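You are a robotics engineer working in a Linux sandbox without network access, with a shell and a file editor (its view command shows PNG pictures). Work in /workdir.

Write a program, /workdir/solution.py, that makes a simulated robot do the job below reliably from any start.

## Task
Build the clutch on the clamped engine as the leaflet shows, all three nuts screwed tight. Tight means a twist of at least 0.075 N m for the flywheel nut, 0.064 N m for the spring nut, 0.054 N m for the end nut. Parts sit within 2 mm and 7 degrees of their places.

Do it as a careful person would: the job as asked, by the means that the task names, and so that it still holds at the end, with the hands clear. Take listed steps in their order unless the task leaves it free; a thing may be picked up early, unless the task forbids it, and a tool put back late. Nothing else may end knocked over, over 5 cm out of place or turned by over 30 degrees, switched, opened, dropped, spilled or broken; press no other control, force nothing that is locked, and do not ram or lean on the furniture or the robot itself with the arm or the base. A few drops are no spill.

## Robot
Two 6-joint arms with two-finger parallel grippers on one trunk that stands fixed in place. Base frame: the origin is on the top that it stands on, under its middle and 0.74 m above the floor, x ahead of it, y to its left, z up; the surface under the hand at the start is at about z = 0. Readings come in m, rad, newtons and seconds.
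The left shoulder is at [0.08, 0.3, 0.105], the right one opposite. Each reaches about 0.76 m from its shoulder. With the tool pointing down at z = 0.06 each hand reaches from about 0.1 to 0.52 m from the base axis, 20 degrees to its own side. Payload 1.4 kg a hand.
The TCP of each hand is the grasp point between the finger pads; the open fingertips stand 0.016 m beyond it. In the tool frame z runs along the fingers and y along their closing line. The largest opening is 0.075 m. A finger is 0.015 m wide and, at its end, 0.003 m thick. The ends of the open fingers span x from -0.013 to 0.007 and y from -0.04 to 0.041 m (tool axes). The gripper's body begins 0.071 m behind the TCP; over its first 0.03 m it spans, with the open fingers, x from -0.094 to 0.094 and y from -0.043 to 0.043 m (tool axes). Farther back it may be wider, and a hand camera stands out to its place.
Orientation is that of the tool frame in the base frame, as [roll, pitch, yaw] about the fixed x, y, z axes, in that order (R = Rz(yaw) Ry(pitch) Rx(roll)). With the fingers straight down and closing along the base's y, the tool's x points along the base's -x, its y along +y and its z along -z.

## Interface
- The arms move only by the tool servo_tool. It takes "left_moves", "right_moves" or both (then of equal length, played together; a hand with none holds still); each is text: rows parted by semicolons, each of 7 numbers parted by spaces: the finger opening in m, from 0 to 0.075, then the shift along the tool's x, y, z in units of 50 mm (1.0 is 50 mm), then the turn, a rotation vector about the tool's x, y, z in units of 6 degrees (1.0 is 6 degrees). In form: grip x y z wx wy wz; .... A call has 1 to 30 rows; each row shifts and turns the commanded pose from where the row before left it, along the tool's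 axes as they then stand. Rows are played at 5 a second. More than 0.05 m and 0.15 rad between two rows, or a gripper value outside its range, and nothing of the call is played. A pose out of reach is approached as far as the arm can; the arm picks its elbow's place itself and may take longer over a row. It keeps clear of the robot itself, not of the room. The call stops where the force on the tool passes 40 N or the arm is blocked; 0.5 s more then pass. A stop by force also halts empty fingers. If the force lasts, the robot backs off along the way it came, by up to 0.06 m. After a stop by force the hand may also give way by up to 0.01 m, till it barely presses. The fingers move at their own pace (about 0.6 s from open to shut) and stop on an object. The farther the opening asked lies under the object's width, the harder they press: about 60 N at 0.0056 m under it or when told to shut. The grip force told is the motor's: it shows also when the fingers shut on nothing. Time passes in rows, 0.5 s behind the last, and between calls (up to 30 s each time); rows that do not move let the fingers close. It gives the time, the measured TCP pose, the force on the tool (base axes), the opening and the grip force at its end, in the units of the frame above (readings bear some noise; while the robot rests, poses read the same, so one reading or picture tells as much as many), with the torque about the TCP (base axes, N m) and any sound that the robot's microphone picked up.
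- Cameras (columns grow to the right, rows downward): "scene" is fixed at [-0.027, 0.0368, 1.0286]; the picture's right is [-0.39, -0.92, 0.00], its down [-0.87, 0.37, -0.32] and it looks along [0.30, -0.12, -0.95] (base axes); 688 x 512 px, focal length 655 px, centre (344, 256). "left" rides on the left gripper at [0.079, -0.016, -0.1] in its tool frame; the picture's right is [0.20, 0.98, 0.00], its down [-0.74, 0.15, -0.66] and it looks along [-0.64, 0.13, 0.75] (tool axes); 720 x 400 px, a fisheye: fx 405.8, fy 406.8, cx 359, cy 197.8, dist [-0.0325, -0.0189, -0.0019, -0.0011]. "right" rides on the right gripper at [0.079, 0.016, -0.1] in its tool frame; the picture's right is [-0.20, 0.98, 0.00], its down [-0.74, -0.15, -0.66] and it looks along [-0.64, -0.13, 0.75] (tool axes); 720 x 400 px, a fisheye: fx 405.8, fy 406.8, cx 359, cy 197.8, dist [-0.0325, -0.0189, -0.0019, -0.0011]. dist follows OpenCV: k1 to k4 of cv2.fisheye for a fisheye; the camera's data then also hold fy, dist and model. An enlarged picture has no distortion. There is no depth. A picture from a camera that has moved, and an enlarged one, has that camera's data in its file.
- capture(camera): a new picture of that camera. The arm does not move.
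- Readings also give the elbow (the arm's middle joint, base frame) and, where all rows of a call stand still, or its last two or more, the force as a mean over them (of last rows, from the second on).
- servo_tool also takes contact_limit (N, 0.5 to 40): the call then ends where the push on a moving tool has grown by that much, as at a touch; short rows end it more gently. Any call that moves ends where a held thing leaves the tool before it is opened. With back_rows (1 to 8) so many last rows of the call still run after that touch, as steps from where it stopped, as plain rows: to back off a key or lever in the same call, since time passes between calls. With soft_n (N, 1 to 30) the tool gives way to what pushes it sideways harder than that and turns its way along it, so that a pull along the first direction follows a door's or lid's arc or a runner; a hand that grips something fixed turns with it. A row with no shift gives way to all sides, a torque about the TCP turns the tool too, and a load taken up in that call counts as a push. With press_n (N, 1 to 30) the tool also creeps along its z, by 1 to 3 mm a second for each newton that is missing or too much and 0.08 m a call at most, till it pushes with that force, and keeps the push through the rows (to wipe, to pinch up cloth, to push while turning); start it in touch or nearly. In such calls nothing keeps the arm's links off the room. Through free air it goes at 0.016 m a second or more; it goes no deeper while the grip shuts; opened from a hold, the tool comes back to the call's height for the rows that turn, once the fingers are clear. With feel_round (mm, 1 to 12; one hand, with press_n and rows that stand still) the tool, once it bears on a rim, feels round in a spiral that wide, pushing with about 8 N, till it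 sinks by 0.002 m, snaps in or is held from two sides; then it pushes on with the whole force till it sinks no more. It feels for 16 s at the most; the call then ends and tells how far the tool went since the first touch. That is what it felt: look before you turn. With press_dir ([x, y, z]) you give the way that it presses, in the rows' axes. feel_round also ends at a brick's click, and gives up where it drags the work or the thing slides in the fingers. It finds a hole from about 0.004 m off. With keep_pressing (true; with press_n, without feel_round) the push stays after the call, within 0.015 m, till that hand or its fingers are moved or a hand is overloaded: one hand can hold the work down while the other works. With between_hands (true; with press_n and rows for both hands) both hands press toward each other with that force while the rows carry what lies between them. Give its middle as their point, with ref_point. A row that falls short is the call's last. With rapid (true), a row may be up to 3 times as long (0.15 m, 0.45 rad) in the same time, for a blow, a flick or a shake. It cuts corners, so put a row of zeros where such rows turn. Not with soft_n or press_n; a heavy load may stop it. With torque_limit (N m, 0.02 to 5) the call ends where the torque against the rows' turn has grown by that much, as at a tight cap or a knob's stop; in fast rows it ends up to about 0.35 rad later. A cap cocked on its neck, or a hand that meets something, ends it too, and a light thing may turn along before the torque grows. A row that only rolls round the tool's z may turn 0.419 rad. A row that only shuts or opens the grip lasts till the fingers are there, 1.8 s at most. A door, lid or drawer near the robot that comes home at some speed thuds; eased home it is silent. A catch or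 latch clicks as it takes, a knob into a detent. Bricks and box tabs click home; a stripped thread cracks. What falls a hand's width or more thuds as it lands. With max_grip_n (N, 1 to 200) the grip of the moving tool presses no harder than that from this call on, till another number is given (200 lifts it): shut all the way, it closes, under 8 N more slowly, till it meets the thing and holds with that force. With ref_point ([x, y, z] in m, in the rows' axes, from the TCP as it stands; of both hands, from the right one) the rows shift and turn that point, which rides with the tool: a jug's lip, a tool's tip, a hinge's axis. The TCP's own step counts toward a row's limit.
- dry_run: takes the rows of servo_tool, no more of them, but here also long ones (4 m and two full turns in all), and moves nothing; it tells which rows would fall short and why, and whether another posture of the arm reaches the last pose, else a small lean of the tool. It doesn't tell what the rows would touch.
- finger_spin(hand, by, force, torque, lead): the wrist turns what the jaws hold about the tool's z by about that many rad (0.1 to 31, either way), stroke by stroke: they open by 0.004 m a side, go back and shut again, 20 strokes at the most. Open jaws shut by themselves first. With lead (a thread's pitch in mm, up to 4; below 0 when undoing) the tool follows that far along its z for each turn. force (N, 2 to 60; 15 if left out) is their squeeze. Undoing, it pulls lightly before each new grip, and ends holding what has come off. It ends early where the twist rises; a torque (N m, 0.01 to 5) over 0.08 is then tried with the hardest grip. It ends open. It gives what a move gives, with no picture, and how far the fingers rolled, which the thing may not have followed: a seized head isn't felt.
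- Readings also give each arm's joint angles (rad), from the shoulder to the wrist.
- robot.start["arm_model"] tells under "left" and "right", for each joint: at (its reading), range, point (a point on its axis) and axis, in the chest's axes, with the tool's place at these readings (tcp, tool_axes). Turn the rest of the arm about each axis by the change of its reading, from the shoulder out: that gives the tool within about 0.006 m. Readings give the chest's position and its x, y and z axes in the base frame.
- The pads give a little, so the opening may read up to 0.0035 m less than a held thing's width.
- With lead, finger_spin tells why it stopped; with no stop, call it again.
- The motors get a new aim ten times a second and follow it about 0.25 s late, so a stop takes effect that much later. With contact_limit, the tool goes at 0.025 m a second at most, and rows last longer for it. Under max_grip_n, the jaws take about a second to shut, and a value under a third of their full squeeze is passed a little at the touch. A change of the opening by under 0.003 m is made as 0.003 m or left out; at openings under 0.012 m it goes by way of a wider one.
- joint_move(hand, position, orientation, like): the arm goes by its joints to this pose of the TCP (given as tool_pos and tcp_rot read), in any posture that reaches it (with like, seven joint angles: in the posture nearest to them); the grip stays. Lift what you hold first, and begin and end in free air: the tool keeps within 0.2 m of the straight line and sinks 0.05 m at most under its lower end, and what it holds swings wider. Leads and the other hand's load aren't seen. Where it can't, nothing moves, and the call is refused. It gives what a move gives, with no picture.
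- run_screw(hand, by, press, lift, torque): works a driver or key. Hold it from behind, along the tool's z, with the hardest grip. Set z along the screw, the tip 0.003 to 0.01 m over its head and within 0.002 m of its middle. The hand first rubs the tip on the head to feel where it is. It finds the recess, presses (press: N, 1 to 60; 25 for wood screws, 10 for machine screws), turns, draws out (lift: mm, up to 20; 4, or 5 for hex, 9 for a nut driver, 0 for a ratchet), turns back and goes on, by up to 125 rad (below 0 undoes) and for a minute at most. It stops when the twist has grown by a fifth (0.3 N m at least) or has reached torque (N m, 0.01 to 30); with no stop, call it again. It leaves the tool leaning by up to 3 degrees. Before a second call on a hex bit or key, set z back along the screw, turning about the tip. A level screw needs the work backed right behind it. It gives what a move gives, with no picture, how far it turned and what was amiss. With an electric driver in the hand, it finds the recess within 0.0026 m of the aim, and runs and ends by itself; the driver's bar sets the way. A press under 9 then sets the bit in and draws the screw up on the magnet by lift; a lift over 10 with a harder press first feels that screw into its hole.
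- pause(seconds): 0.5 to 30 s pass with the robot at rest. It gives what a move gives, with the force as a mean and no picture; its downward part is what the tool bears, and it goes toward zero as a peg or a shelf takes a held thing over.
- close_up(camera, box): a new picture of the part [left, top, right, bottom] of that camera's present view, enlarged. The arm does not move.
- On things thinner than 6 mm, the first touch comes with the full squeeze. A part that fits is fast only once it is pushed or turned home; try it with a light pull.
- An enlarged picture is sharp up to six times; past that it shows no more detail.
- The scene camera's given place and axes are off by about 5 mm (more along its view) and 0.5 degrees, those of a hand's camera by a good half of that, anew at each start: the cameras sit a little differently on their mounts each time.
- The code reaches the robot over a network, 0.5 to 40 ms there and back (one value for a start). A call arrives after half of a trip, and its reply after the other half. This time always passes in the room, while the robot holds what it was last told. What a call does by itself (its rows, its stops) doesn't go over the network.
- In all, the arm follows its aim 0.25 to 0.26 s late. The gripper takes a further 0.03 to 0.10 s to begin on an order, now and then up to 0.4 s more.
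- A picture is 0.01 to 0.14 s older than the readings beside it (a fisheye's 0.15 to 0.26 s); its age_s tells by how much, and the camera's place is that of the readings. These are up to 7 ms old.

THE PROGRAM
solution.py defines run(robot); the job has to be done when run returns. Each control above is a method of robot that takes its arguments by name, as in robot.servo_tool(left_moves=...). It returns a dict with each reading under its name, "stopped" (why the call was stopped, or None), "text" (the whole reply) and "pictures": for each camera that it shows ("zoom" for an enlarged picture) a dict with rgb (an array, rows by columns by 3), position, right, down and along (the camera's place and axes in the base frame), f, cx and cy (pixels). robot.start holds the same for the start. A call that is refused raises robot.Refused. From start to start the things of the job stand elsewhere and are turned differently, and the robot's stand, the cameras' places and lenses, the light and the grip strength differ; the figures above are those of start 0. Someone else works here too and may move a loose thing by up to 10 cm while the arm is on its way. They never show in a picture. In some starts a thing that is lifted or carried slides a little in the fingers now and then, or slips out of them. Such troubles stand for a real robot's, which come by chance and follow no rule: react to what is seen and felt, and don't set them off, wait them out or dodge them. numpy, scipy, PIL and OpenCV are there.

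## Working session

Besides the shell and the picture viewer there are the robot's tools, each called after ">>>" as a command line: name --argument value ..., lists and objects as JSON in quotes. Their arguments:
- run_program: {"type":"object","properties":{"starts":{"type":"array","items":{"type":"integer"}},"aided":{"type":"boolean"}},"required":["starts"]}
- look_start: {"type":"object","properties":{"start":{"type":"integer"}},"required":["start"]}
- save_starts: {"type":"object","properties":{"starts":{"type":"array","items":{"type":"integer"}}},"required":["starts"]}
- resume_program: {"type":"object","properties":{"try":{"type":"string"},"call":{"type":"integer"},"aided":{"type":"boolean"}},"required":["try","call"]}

Start 0 reads:
t: 0.0
left_tool_pos: [0.3948, 0.2969, 0.1177]
left_tcp_rot: [-3.138, -0.023, -3.14]
left_wrist_force: [-0.3, -0.5, -0.2]
left_torque: [0.0, -0.01, -0.01]
left_grip_width: 0.075
left_finger_force: 0.0
left_joint angles: [0.007, 0.438, 0.0, 1.321, 1.403, 1.567, 0.007]
left_elbow: [0.1921, 0.2991, 0.3439]
right_tool_pos: [0.397, -0.2967, 0.1221]
right_tcp_rot: [3.136, -0.023, 3.141]
right_wrist_force: [0.6, 1.3, -0.2]
right_torque: [0.04, -0.01, 0.0]
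right_grip_width: 0.075
right_finger_force: 0.0
right_joint angles: [0.007, 0.452, 0.0, 1.286, 1.428, 1.566, 0.007]
right_elbow: [0.1951, -0.2989, 0.3433]
chest position: [0.0, -0.0001, 0.1051]
chest axes: [[1.0, 0.0, 0.0], [0.0, 1.0, 0.0], [0.0, 0.0, 1.0]]
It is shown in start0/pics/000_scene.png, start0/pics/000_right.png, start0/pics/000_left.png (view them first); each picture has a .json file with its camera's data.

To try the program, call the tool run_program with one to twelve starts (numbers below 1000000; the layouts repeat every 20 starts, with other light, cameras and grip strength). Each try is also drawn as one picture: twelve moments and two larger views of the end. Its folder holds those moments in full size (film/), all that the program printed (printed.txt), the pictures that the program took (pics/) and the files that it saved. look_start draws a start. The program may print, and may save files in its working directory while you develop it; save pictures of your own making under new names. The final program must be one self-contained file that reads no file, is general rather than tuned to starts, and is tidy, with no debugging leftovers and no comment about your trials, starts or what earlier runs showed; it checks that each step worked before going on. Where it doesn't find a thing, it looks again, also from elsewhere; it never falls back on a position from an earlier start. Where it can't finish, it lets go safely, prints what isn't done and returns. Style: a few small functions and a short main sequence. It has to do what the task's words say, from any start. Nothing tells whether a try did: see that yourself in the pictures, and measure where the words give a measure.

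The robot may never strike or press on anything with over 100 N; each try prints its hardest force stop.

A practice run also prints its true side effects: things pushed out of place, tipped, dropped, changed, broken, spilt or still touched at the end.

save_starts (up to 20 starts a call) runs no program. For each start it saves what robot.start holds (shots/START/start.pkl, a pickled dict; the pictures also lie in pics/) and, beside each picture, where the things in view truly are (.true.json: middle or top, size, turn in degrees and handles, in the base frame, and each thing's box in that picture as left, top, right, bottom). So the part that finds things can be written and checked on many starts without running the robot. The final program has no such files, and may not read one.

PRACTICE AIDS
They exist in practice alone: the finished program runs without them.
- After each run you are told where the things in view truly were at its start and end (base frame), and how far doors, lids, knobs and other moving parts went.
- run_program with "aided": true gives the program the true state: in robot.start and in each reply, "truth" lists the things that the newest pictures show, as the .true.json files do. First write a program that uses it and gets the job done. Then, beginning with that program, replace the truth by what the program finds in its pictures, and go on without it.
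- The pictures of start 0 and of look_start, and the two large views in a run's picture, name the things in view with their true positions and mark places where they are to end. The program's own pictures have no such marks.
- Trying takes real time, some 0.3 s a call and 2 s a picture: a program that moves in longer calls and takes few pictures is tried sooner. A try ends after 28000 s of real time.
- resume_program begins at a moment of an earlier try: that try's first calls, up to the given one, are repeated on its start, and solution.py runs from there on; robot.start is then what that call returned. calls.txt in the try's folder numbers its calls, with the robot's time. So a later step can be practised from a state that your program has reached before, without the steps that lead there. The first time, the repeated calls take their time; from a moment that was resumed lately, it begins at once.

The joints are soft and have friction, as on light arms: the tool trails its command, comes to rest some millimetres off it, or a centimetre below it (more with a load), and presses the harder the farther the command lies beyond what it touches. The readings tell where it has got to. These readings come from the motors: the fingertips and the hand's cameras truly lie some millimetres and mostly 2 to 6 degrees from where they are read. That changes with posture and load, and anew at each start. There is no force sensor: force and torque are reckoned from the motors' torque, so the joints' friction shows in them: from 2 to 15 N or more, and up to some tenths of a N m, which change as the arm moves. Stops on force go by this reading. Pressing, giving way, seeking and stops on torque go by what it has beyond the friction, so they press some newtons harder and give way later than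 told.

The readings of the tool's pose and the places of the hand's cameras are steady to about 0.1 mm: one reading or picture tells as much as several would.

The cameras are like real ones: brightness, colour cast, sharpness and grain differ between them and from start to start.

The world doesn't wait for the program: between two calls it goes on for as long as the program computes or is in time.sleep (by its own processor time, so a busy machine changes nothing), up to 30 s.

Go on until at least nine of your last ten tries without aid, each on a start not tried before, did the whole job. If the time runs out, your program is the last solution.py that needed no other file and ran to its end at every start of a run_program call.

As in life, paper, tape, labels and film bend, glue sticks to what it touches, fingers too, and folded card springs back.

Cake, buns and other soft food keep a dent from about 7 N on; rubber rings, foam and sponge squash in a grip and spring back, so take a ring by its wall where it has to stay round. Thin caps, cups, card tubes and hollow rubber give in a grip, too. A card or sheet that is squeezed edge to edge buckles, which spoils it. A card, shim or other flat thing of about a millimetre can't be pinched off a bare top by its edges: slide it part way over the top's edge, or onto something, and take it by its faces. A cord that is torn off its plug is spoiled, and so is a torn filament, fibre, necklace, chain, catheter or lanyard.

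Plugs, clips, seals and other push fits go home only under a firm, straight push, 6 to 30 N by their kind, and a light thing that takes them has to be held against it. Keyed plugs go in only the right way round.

```bash
cd /workdir; ls -laR . | head -50; cat start0/pics/*.json; nproc; free -g; python3 -V
```

```text
.:
total 16
drwxr-xr-x  4 agent agent 4096 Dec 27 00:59 .
drwxr-xr-x 22 root  root  4096 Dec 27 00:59 ..
drwxr-xr-x  2 agent agent 4096 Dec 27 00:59 pics
drwxr-xr-x  3 agent agent 4096 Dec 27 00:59 start0

./pics:
total 8
drwxr-xr-x 2 agent agent 4096 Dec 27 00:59 .
drwxr-xr-x 4 agent agent 4096 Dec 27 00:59 ..

./start0:
total 12
drwxr-xr-x 3 agent agent 4096 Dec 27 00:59 .
drwxr-xr-x 4 agent agent 4096 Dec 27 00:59 ..
drwxr-xr-x 2 agent agent 4096 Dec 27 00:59 pics

./start0/pics:
total 1180
drwxr-xr-x 2 agent agent   4096 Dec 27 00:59 .
drwxr-xr-x 3 agent agent   4096 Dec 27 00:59 ..
-rw-r--r-- 1 agent agent    272 Jan  1  1970 000_left.json
-rw-r--r-- 1 agent agent 358278 Jan  1  1970 000_left.png
-rw-r--r-- 1 agent agent    279 Jan  1  1970 000_right.json
-rw-r--r-- 1 agent agent 333901 Jan  1  1970 000_right.png
-rw-r--r-- 1 agent agent    198 Jan  1  1970 000_scene.json
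-rw-r--r-- 1 agent agent 487447 Jan  1  1970 000_scene.png
{"position": [0.3175, 0.281, 0.22], "right": [-0.2028, 0.9792, 0.0018], "down": [0.753, 0.1548, 0.6396], "along": [0.626, 0.1311, -0.7688], "f": 405.8, "cx": 359.0, "cy": 197.8, "fy": 406.8, "dist": [-0.0325, -0.0189, -0.0019, -0.0011], "model": "fisheye", "age_s": 0.159}{"position": [0.3207, -0.2808, 0.2242], "right": [0.2043, 0.9789, -0.0003], "down": [0.7536, -0.157, 0.6383], "along": [0.6247, -0.1306, -0.7698], "f": 405.8, "cx": 359.0, "cy": 197.8, "fy": 406.8, "dist": [-0.0325, -0.0189, -0.0019, -0.0011], "model": "fisheye", "age_s": 0.216}{"position": [-0.027, 0.0368, 1.0286], "right": [-0.3857, -0.9226, 0.0], "down": [-0.8736, 0.3652, -0.3216], "along": [0.2967, -0.124, -0.9469], "f": 655.3, "cx": 344.0, "cy": 256.0, "age_s": 0.051}2
               total        used        free      shared  buff/cache   available
Mem:               3           0           3           0           0           3
Swap:              0           0           0
Python 3.13.15
```

View /workdir/start0/pics/000_scene.png

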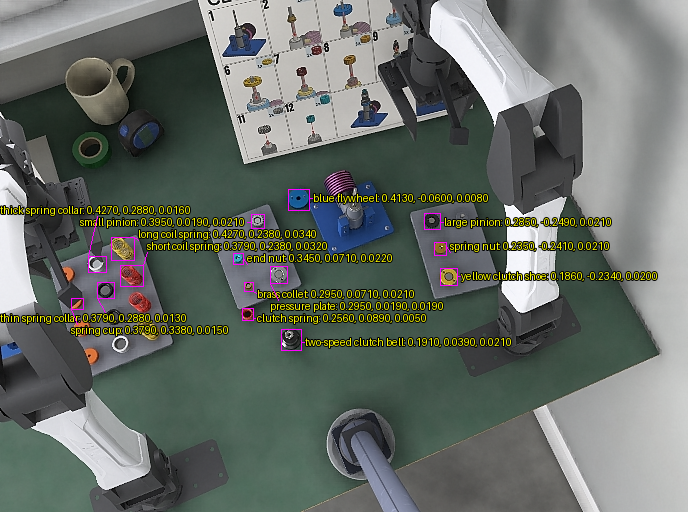

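View /workdir/start0/pics/000_right.png

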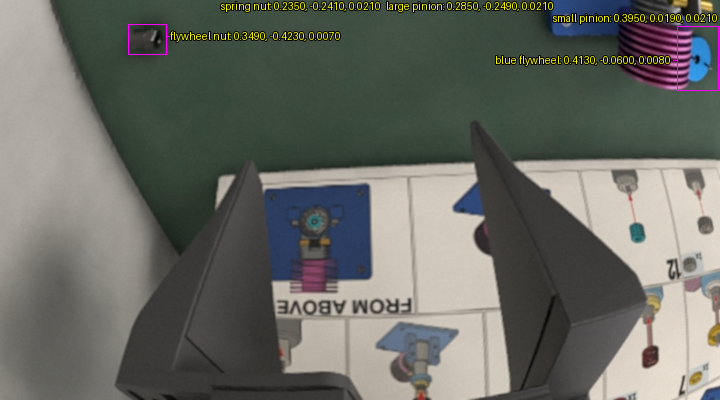

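View /workdir/start0/pics/000_left.png

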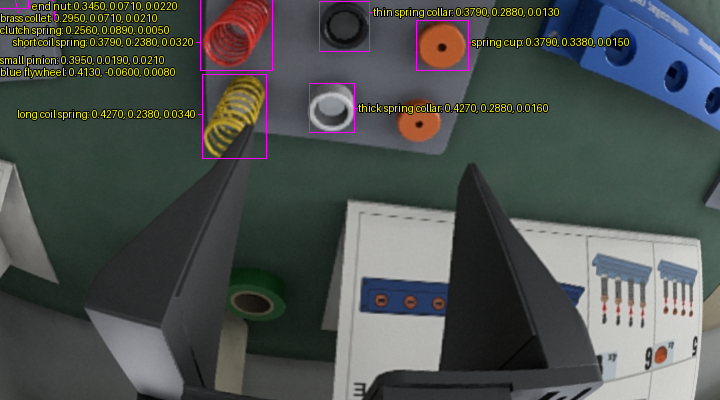

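>>> save_starts --starts '[0,1,2,3,4,5,6,7,8,9,10,11,12,13,14,15,16,17,18,19]'

```text
shots/0: start.pkl, pics/000_scene.true.json, pics/000_right.true.json, pics/000_left.true.json
shots/1: start.pkl, pics/000_scene.true.json, pics/000_right.true.json, pics/000_left.true.json
shots/2: start.pkl, pics/000_scene.true.json, pics/000_right.true.json, pics/000_left.true.json
shots/3: start.pkl, pics/000_scene.true.json, pics/000_right.true.json, pics/000_left.true.json
shots/4: start.pkl, pics/000_scene.true.json, pics/000_right.true.json, pics/000_left.true.json
shots/5: start.pkl, pics/000_scene.true.json, pics/000_right.true.json, pics/000_left.true.json
shots/6: start.pkl, pics/000_scene.true.json, pics/000_right.true.json, pics/000_left.true.json
shots/7: start.pkl, pics/000_scene.true.json, pics/000_right.true.json, pics/000_left.true.json
shots/8: start.pkl, pics/000_scene.true.json, pics/000_right.true.json, pics/000_left.true.json
shots/9: start.pkl, pics/000_scene.true.json, pics/000_right.true.json, pics/000_left.true.json
shots/10: start.pkl, pics/000_scene.true.json, pics/000_right.true.json, pics/000_left.true.json
shots/11: start.pkl, pics/000_scene.true.json, pics/000_right.true.json, pics/000_left.true.json
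shots/12: start.pkl, pics/000_scene.true.json, pics/000_right.true.json, pics/000_left.true.json
shots/13: start.pkl, pics/000_scene.true.json, pics/000_right.true.json, pics/000_left.true.json
shots/14: start.pkl, pics/000_scene.true.json, pics/000_right.true.json, pics/000_left.true.json
shots/15: start.pkl, pics/000_scene.true.json, pics/000_right.true.json, pics/000_left.true.json
shots/16: start.pkl, pics/000_scene.true.json, pics/000_right.true.json, pics/000_left.true.json
shots/17: start.pkl, pics/000_scene.true.json, pics/000_right.true.json, pics/000_left.true.json
shots/18: start.pkl, pics/000_scene.true.json, pics/000_right.true.json, pics/000_left.true.json
shots/19: start.pkl, pics/000_scene.true.json, pics/000_right.true.json, pics/000_left.true.json
```

```bash
cd /workdir; ls -R shots/0; cat shots/0/pics/000_scene.true.json; echo; cat shots/0/pics/000_right.true.json; echo; python3 -c "
import pickle
d=pickle.load(open('shots/0/start.pkl','rb'))
for k,v in d.items():
    if k=='pictures':
        for c,p in v.items(): print(c,{a:(b.shape if a=='rgb' else b) for a,b in p.items()})
    else: print(k,':',v)
"; pip list 2>/dev/null
```

```text
shots/0:
pics
start.pkl

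shots/0/pics:
000_left.json
000_left.png
000_left.true.json
000_right.json
000_right.png
000_right.true.json
000_scene.json
000_scene.png
000_scene.true.json
{"time_s": 0.0, "things": [{"name": "brass collet", "centre": [0.295, 0.071, 0.021], "size": [0.014, 0.014, 0.008], "yaw": -65.0, "tilt": 0, "foot_top_z": [0.017, 0.025], "box": [244, 282, 253, 291]}, {"name": "blue flywheel", "centre": [0.413, -0.06, 0.008], "size": [0.036, 0.036, 0.017], "yaw": -106.0, "tilt": 0, "foot_top_z": [0.0, 0.017], "box": [288, 189, 309, 210]}, {"name": "pressure plate", "centre": [0.295, 0.019, 0.019], "size": [0.027, 0.027, 0.003], "yaw": 10.0, "tilt": 0, "foot_top_z": [0.017, 0.02], "box": [270, 266, 287, 283]}, {"name": "yellow clutch shoe", "centre": [0.186, -0.234, 0.02], "size": [0.027, 0.027, 0.005], "yaw": 26.0, "tilt": 0, "foot_top_z": [0.017, 0.022], "box": [440, 268, 457, 285]}, {"name": "clutch spring", "centre": [0.256, 0.089, 0.005], "size": [0.018, 0.018, 0.011], "yaw": -136.0, "tilt": 0, "foot_top_z": [0.0, 0.011], "box": [242, 308, 253, 320]}, {"name": "two-speed clutch bell", "centre": [0.191, 0.039, 0.021], "size": [0.032, 0.032, 0.042], "yaw": 110.0, "tilt": 0, "foot_top_z": [0.0, 0.042], "box": [281, 329, 301, 350]}, {"name": "large pinion", "centre": [0.285, -0.249, 0.021], "size": [0.025, 0.025, 0.007], "yaw": 126.0, "tilt": 0, "foot_top_z": [0.017, 0.024], "box": [424, 213, 440, 229]}, {"name": "small pinion", "centre": [0.395, 0.019, 0.021], "size": [0.021, 0.021, 0.007], "yaw": 160.0, "tilt": 0, "foot_top_z": [0.017, 0.024], "box": [251, 214, 264, 228]}, {"name": "flywheel nut", "centre": [0.349, -0.423, 0.007], "size": [0.014, 0.014, 0.018], "yaw": 171.0, "tilt": 94, "foot_top_z": [-0.002, 0.016]}, {"name": "spring nut", "centre": [0.235, -0.241, 0.021], "size":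 [0.02, 0.02, 0.008], "yaw": -99.0, "tilt": 0, "foot_top_z": [0.017, 0.025], "box": [434, 242, 446, 255]}, {"name": "end nut", "centre": [0.345, 0.071, 0.022], "size": [0.015, 0.015, 0.01], "yaw": -90.0, "tilt": 0, "foot_top_z": [0.017, 0.027], "box": [233, 253, 243, 264]}, {"name": "short coil spring", "centre": [0.379, 0.238, 0.032], "size": [0.023, 0.023, 0.045], "yaw": 120.0, "tilt": 0, "foot_top_z": [0.009, 0.054], "box": [120, 265, 143, 286]}, {"name": "thin spring collar", "centre": [0.379, 0.288, 0.013], "size": [0.025, 0.025, 0.008], "yaw": -90.0, "tilt": 0, "foot_top_z": [0.009, 0.017], "box": [97, 282, 114, 298]}, {"name": "thick spring collar", "centre": [0.427, 0.288, 0.016], "size": [0.025, 0.025, 0.013], "yaw": -90.0, "tilt": 0, "foot_top_z": [0.009, 0.022], "box": [88, 256, 106, 272]}, {"name": "long coil spring", "centre": [0.427, 0.238, 0.034], "size": [0.023, 0.023, 0.05], "yaw": -20.0, "tilt": 0, "foot_top_z": [0.009, 0.059], "box": [111, 237, 134, 260]}, {"name": "spring cup", "centre": [0.379, 0.338, 0.015], "size": [0.025, 0.025, 0.012], "yaw": -90.0, "tilt": 0, "foot_top_z": [0.009, 0.021], "box": [71, 298, 83, 309]}]}
{"time_s": 0.0, "things": [{"name": "brass collet", "centre": [0.295, 0.071, 0.021], "size": [0.014, 0.014, 0.008], "yaw": -65.0, "tilt": 0, "foot_top_z": [0.017, 0.025]}, {"name": "blue flywheel", "centre": [0.413, -0.06, 0.008], "size": [0.036, 0.036, 0.017], "yaw": -106.0, "tilt": 0, "foot_top_z": [0.0, 0.017], "box": [677, 26, 718, 90]}, {"name": "pressure plate", "centre": [0.295, 0.019, 0.019], "size": [0.027, 0.027, 0.003], "yaw": 10.0, "tilt": 0, "foot_top_z": [0.017, 0.02]}, {"name": "yellow clutch shoe", "centre": [0.186, -0.234, 0.02], "size": [0.027, 0.027, 0.005], "yaw": 26.0, "tilt": 0, "foot_top_z": [0.017, 0.022]}, {"name":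 "clutch spring", "centre": [0.256, 0.089, 0.005], "size": [0.018, 0.018, 0.011], "yaw": -136.0, "tilt": 0, "foot_top_z": [0.0, 0.011]}, {"name": "two-speed clutch bell", "centre": [0.191, 0.039, 0.021], "size": [0.032, 0.032, 0.042], "yaw": 110.0, "tilt": 0, "foot_top_z": [0.0, 0.042]}, {"name": "large pinion", "centre": [0.285, -0.249, 0.021], "size": [0.025, 0.025, 0.007], "yaw": 126.0, "tilt": 0, "foot_top_z": [0.017, 0.024], "box": [386, -174, 452, -124]}, {"name": "small pinion", "centre": [0.395, 0.019, 0.021], "size": [0.021, 0.021, 0.007], "yaw": 160.0, "tilt": 0, "foot_top_z": [0.017, 0.024], "box": [742, 28, 768, 72]}, {"name": "flywheel nut", "centre": [0.349, -0.423, 0.007], "size": [0.014, 0.014, 0.018], "yaw": 171.0, "tilt": 94, "foot_top_z": [-0.002, 0.016], "box": [128, 24, 166, 54]}, {"name": "spring nut", "centre": [0.235, -0.241, 0.021], "size": [0.02, 0.02, 0.008], "yaw": -99.0, "tilt": 0, "foot_top_z": [0.017, 0.025], "box": [387, -226, 438, -203]}, {"name": "end nut", "centre": [0.345, 0.071, 0.022], "size": [0.015, 0.015, 0.01], "yaw": -90.0, "tilt": 0, "foot_top_z": [0.017, 0.027]}, {"name": "short coil spring", "centre": [0.379, 0.238, 0.032], "size": [0.023, 0.023, 0.045], "yaw": 120.0, "tilt": 0, "foot_top_z": [0.009, 0.054]}, {"name": "thin spring collar", "centre": [0.379, 0.288, 0.013], "size": [0.025, 0.025, 0.008], "yaw": -90.0, "tilt": 0, "foot_top_z": [0.009, 0.017]}, {"name": "thick spring collar", "centre": [0.427, 0.288, 0.016], "size": [0.025, 0.025, 0.013], "yaw": -90.0, "tilt": 0, "foot_top_z": [0.009, 0.022]}, {"name": "long coil spring", "centre": [0.427, 0.238, 0.034], "size": [0.023, 0.023, 0.05], "yaw": -20.0, "tilt": 0, "foot_top_z": [0.009, 0.059]}, {"name": "spring cup", "centre": [0.379, 0.338, 0.015], "size": [0.025, 0.025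, 0.012], "yaw": -90.0, "tilt": 0, "foot_top_z": [0.009, 0.021]}]}
stopped : None
text : t: 0.0
left_tool_pos: [0.3948, 0.2969, 0.1177]
left_tcp_rot: [-3.138, -0.023, -3.14]
left_wrist_force: [-0.3, -0.5, -0.2]
left_torque: [0.0, -0.01, -0.01]
left_grip_width: 0.075
left_finger_force: 0.0
left_joint angles: [0.007, 0.438, 0.0, 1.321, 1.403, 1.567, 0.007]
left_elbow: [0.1921, 0.2991, 0.3439]
right_tool_pos: [0.397, -0.2967, 0.1221]
right_tcp_rot: [3.136, -0.023, 3.141]
right_wrist_force: [0.6, 1.3, -0.2]
right_torque: [0.04, -0.01, 0.0]
right_grip_width: 0.075
right_finger_force: 0.0
right_joint angles: [0.007, 0.452, 0.0, 1.286, 1.428, 1.566, 0.007]
right_elbow: [0.1951, -0.2989, 0.3433]
chest position: [0.0, -0.0001, 0.1051]
chest axes: [[1.0, 0.0, 0.0], [0.0, 1.0, 0.0], [0.0, 0.0, 1.0]]
t : 0.0
left_tool_pos : [0.3948, 0.2969, 0.1177]
left_tcp_rot : [-3.138, -0.023, -3.14]
left_wrist_force : [-0.3, -0.5, -0.2]
left_torque : [0.0, -0.01, -0.01]
left_grip_width : 0.075
left_finger_force : 0.0
left_joint angles : [0.007, 0.438, 0.0, 1.321, 1.403, 1.567, 0.007]
left_elbow : [0.1921, 0.2991, 0.3439]
right_tool_pos : [0.397, -0.2967, 0.1221]
right_tcp_rot : [3.136, -0.023, 3.141]
right_wrist_force : [0.6, 1.3, -0.2]
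right_torque : [0.04, -0.01, 0.0]
right_grip_width : 0.075
right_finger_force : 0.0
right_joint angles : [0.007, 0.452, 0.0, 1.286, 1.428, 1.566, 0.007]
right_elbow : [0.1951, -0.2989, 0.3433]
chest position : [0.0, -0.0001, 0.1051]
chest axes : [[1.0, 0.0, 0.0], [0.0, 1.0, 0.0], [0.0, 0.0, 1.0]]
scene {'position': array([-0.027 ,  0.0368,  1.0286]), 'right': array([-0.3857, -0.9226,  0.    ]), 'down': array([-0.8736,  0.3652, -0.3216]), 'along': array([ 0.2967, -0.124 , -0.9469]), 'f': 655.3, 'cx': 344.0, 'cy': 256.0, 'age_s': 0.051, 'rgb': (512, 688, 3)}
right {'position': array([ 0.3207, -0.2808,  0.2242]), 'right': array([ 2.043e-01,  9.789e-01, -3.000e-04]), 'down': array([ 0.7536, -0.157 ,  0.6383]), 'along': array([ 0.6247, -0.1306, -0.7698]), 'f': 405.8, 'cx': 359.0, 'cy': 197.8, 'fy': 406.8, 'dist': array([-0.0325, -0.0189, -0.0019, -0.0011]), 'model': 'fisheye', 'age_s': 0.216, 'rgb': (400, 720, 3)}
left {'position': array([0.3175, 0.281 , 0.22  ]), 'right': array([-0.2028,  0.9792,  0.0018]), 'down': array([0.753 , 0.1548, 0.6396]), 'along': array([ 0.626 ,  0.1311, -0.7688]), 'f': 405.8, 'cx': 359.0, 'cy': 197.8, 'fy': 406.8, 'dist': array([-0.0325, -0.0189, -0.0019, -0.0011]), 'model': 'fisheye', 'age_s': 0.159, 'rgb': (400, 720, 3)}
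arm_model : {'left': {'at': [0.00646, 0.43825, 0.0, 1.32156, 1.40394, 1.56783, 0.00733], 'range': [[-2.58309, 3.01942], [-1.53589, 2.05949], [0.0, 0.0], [0.03491, 3.05433], [-1.53589, 1.53589], [0.03491, 3.10669], [-2.05949, 2.05949]], 'point': [[0.06, 0.3, -0.0409], [0.08, 0.2998, 0.0], [0.08, 0.2998, 0.0], [0.192, 0.2991, 0.2391], [0.4439, 0.2975, 0.252], [0.4818, 0.2973, 0.1771], [0.4415, 0.2974, 0.1427]], 'axis': [[0.0, 0.0, -1.0], [0.0065, 1.0, 0.0], [0.0, 0.0, 0.0], [0.0065, 1.0, 0.0], [0.0065, 1.0, 0.0], [0.9997, -0.0065, -0.0221], [0.0222, 0.0029, 0.9998]], 'slides': [False, False, False, False, False, False, False], 'tcp': [0.3946, 0.297, 0.0127], 'tool_axes': [[-0.9998, -0.0009, 0.0222], [-0.0009, 1.0, -0.0029], [-0.0222, -0.0029, -0.9998]]}, 'right': {'at': [0.00681, 0.45134, 0.0, 1.28596, 1.4275, 1.56608, 0.00716], 'range': [[-2.58309, 3.01942], [-1.53589, 2.05949], [0.0, 0.0], [0.03491, 3.05433], [-1.53589, 1.53589], [0.03491, 3.10669], [-2.05949, 2.05949]], 'point': [[0.06, -0.3, -0.0409], [0.08, -0.2998, 0.0], [0.08, -0.2998, 0.0], [0.1951, -0.2991, 0.2376], [0.4467, -0.2974, 0.2561], [0.4845, -0.2971, 0.1813], [0.4442, -0.2972, 0.1469]], 'axis': [[0.0, 0.0, 1.0], [-0.0067, 1.0, 0.0], [0.0, 0.0, 0.0], [-0.0067, 1.0, 0.0], [-0.0067, 1.0, 0.0], [-0.9997, -0.0067, 0.0232], [-0.0232, 0.0045, -0.9997]], 'slides': [False, False, False, False, False, False, False], 'tcp': [0.3971, -0.2966, 0.0169], 'tool_axes': [[-0.9997, 0.0004, 0.0232], [0.0005, 1.0, 0.0045], [-0.0232, 0.0045, -0.9997]]}}
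```

```bash
cd /workdir; mkdir -p v; python3 -c "
import cv2,numpy as np,pickle
for b in range(5):
    ims=[]
    for s in range(b*4,b*4+4):
        d=pickle.load(open(f'shots/{s}/start.pkl','rb'))
        im=d['pictures']['scene']['rgb'][:,:,::-1].copy() if 'pictures' in d else d['scene']['rgb'][:,:,::-1].copy()
        cv2.putText(im,str(s),(5,25),0,0.8,(0,0,255),2)
        ims.append(im)
    cv2.imwrite(f'v/sc{b}.png',np.vstack([np.hstack(ims[:2]),np.hstack(ims[2:])]))
print(d.keys())
"; python3 -c "import numpy,scipy,cv2,PIL;print(numpy.__version__,scipy.__version__,cv2.__version__,PIL.__version__)"; which gcc g++ cc; python3 -c "import torch" ; python3 -c "import sklearn"; python3 -c "import matplotlib"; python3 -c "import numba"
```

```text
dict_keys(['stopped', 'text', 't', 'left_tool_pos', 'left_tcp_rot', 'left_wrist_force', 'left_torque', 'left_grip_width', 'left_finger_force', 'left_joint angles', 'left_elbow', 'right_tool_pos', 'right_tcp_rot', 'right_wrist_force', 'right_torque', 'right_grip_width', 'right_finger_force', 'right_joint angles', 'right_elbow', 'chest position', 'chest axes', 'pictures', 'arm_model'])
2.3.5 1.16.1 4.12.0 12.3.0which: no gcc in (/usr/local/sbin:/usr/local/bin:/usr/sbin:/usr/bin:/sbin:/bin)
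which: no g++ in (/usr/local/sbin:/usr/local/bin:/usr/sbin:/usr/bin:/sbin:/bin)
which: no cc in (/usr/local/sbin:/usr/local/bin:/usr/sbin:/usr/bin:/sbin:/bin)
Traceback (most recent call last):
  File "<string>", line 1, in <module>
    import torch
ModuleNotFoundError: No module named 'torch'
Traceback (most recent call last):
  File "<string>", line 1, in <module>
    import sklearn
ModuleNotFoundError: No module named 'sklearn'
Traceback (most recent call last):
  File "<string>", line 1, in <module>
    import matplotlib
ModuleNotFoundError: No module named 'matplotlib'
Traceback (most recent call last):
  File "<string>", line 1, in <module>
    import numba
ModuleNotFoundError: No module named 'numba'
```

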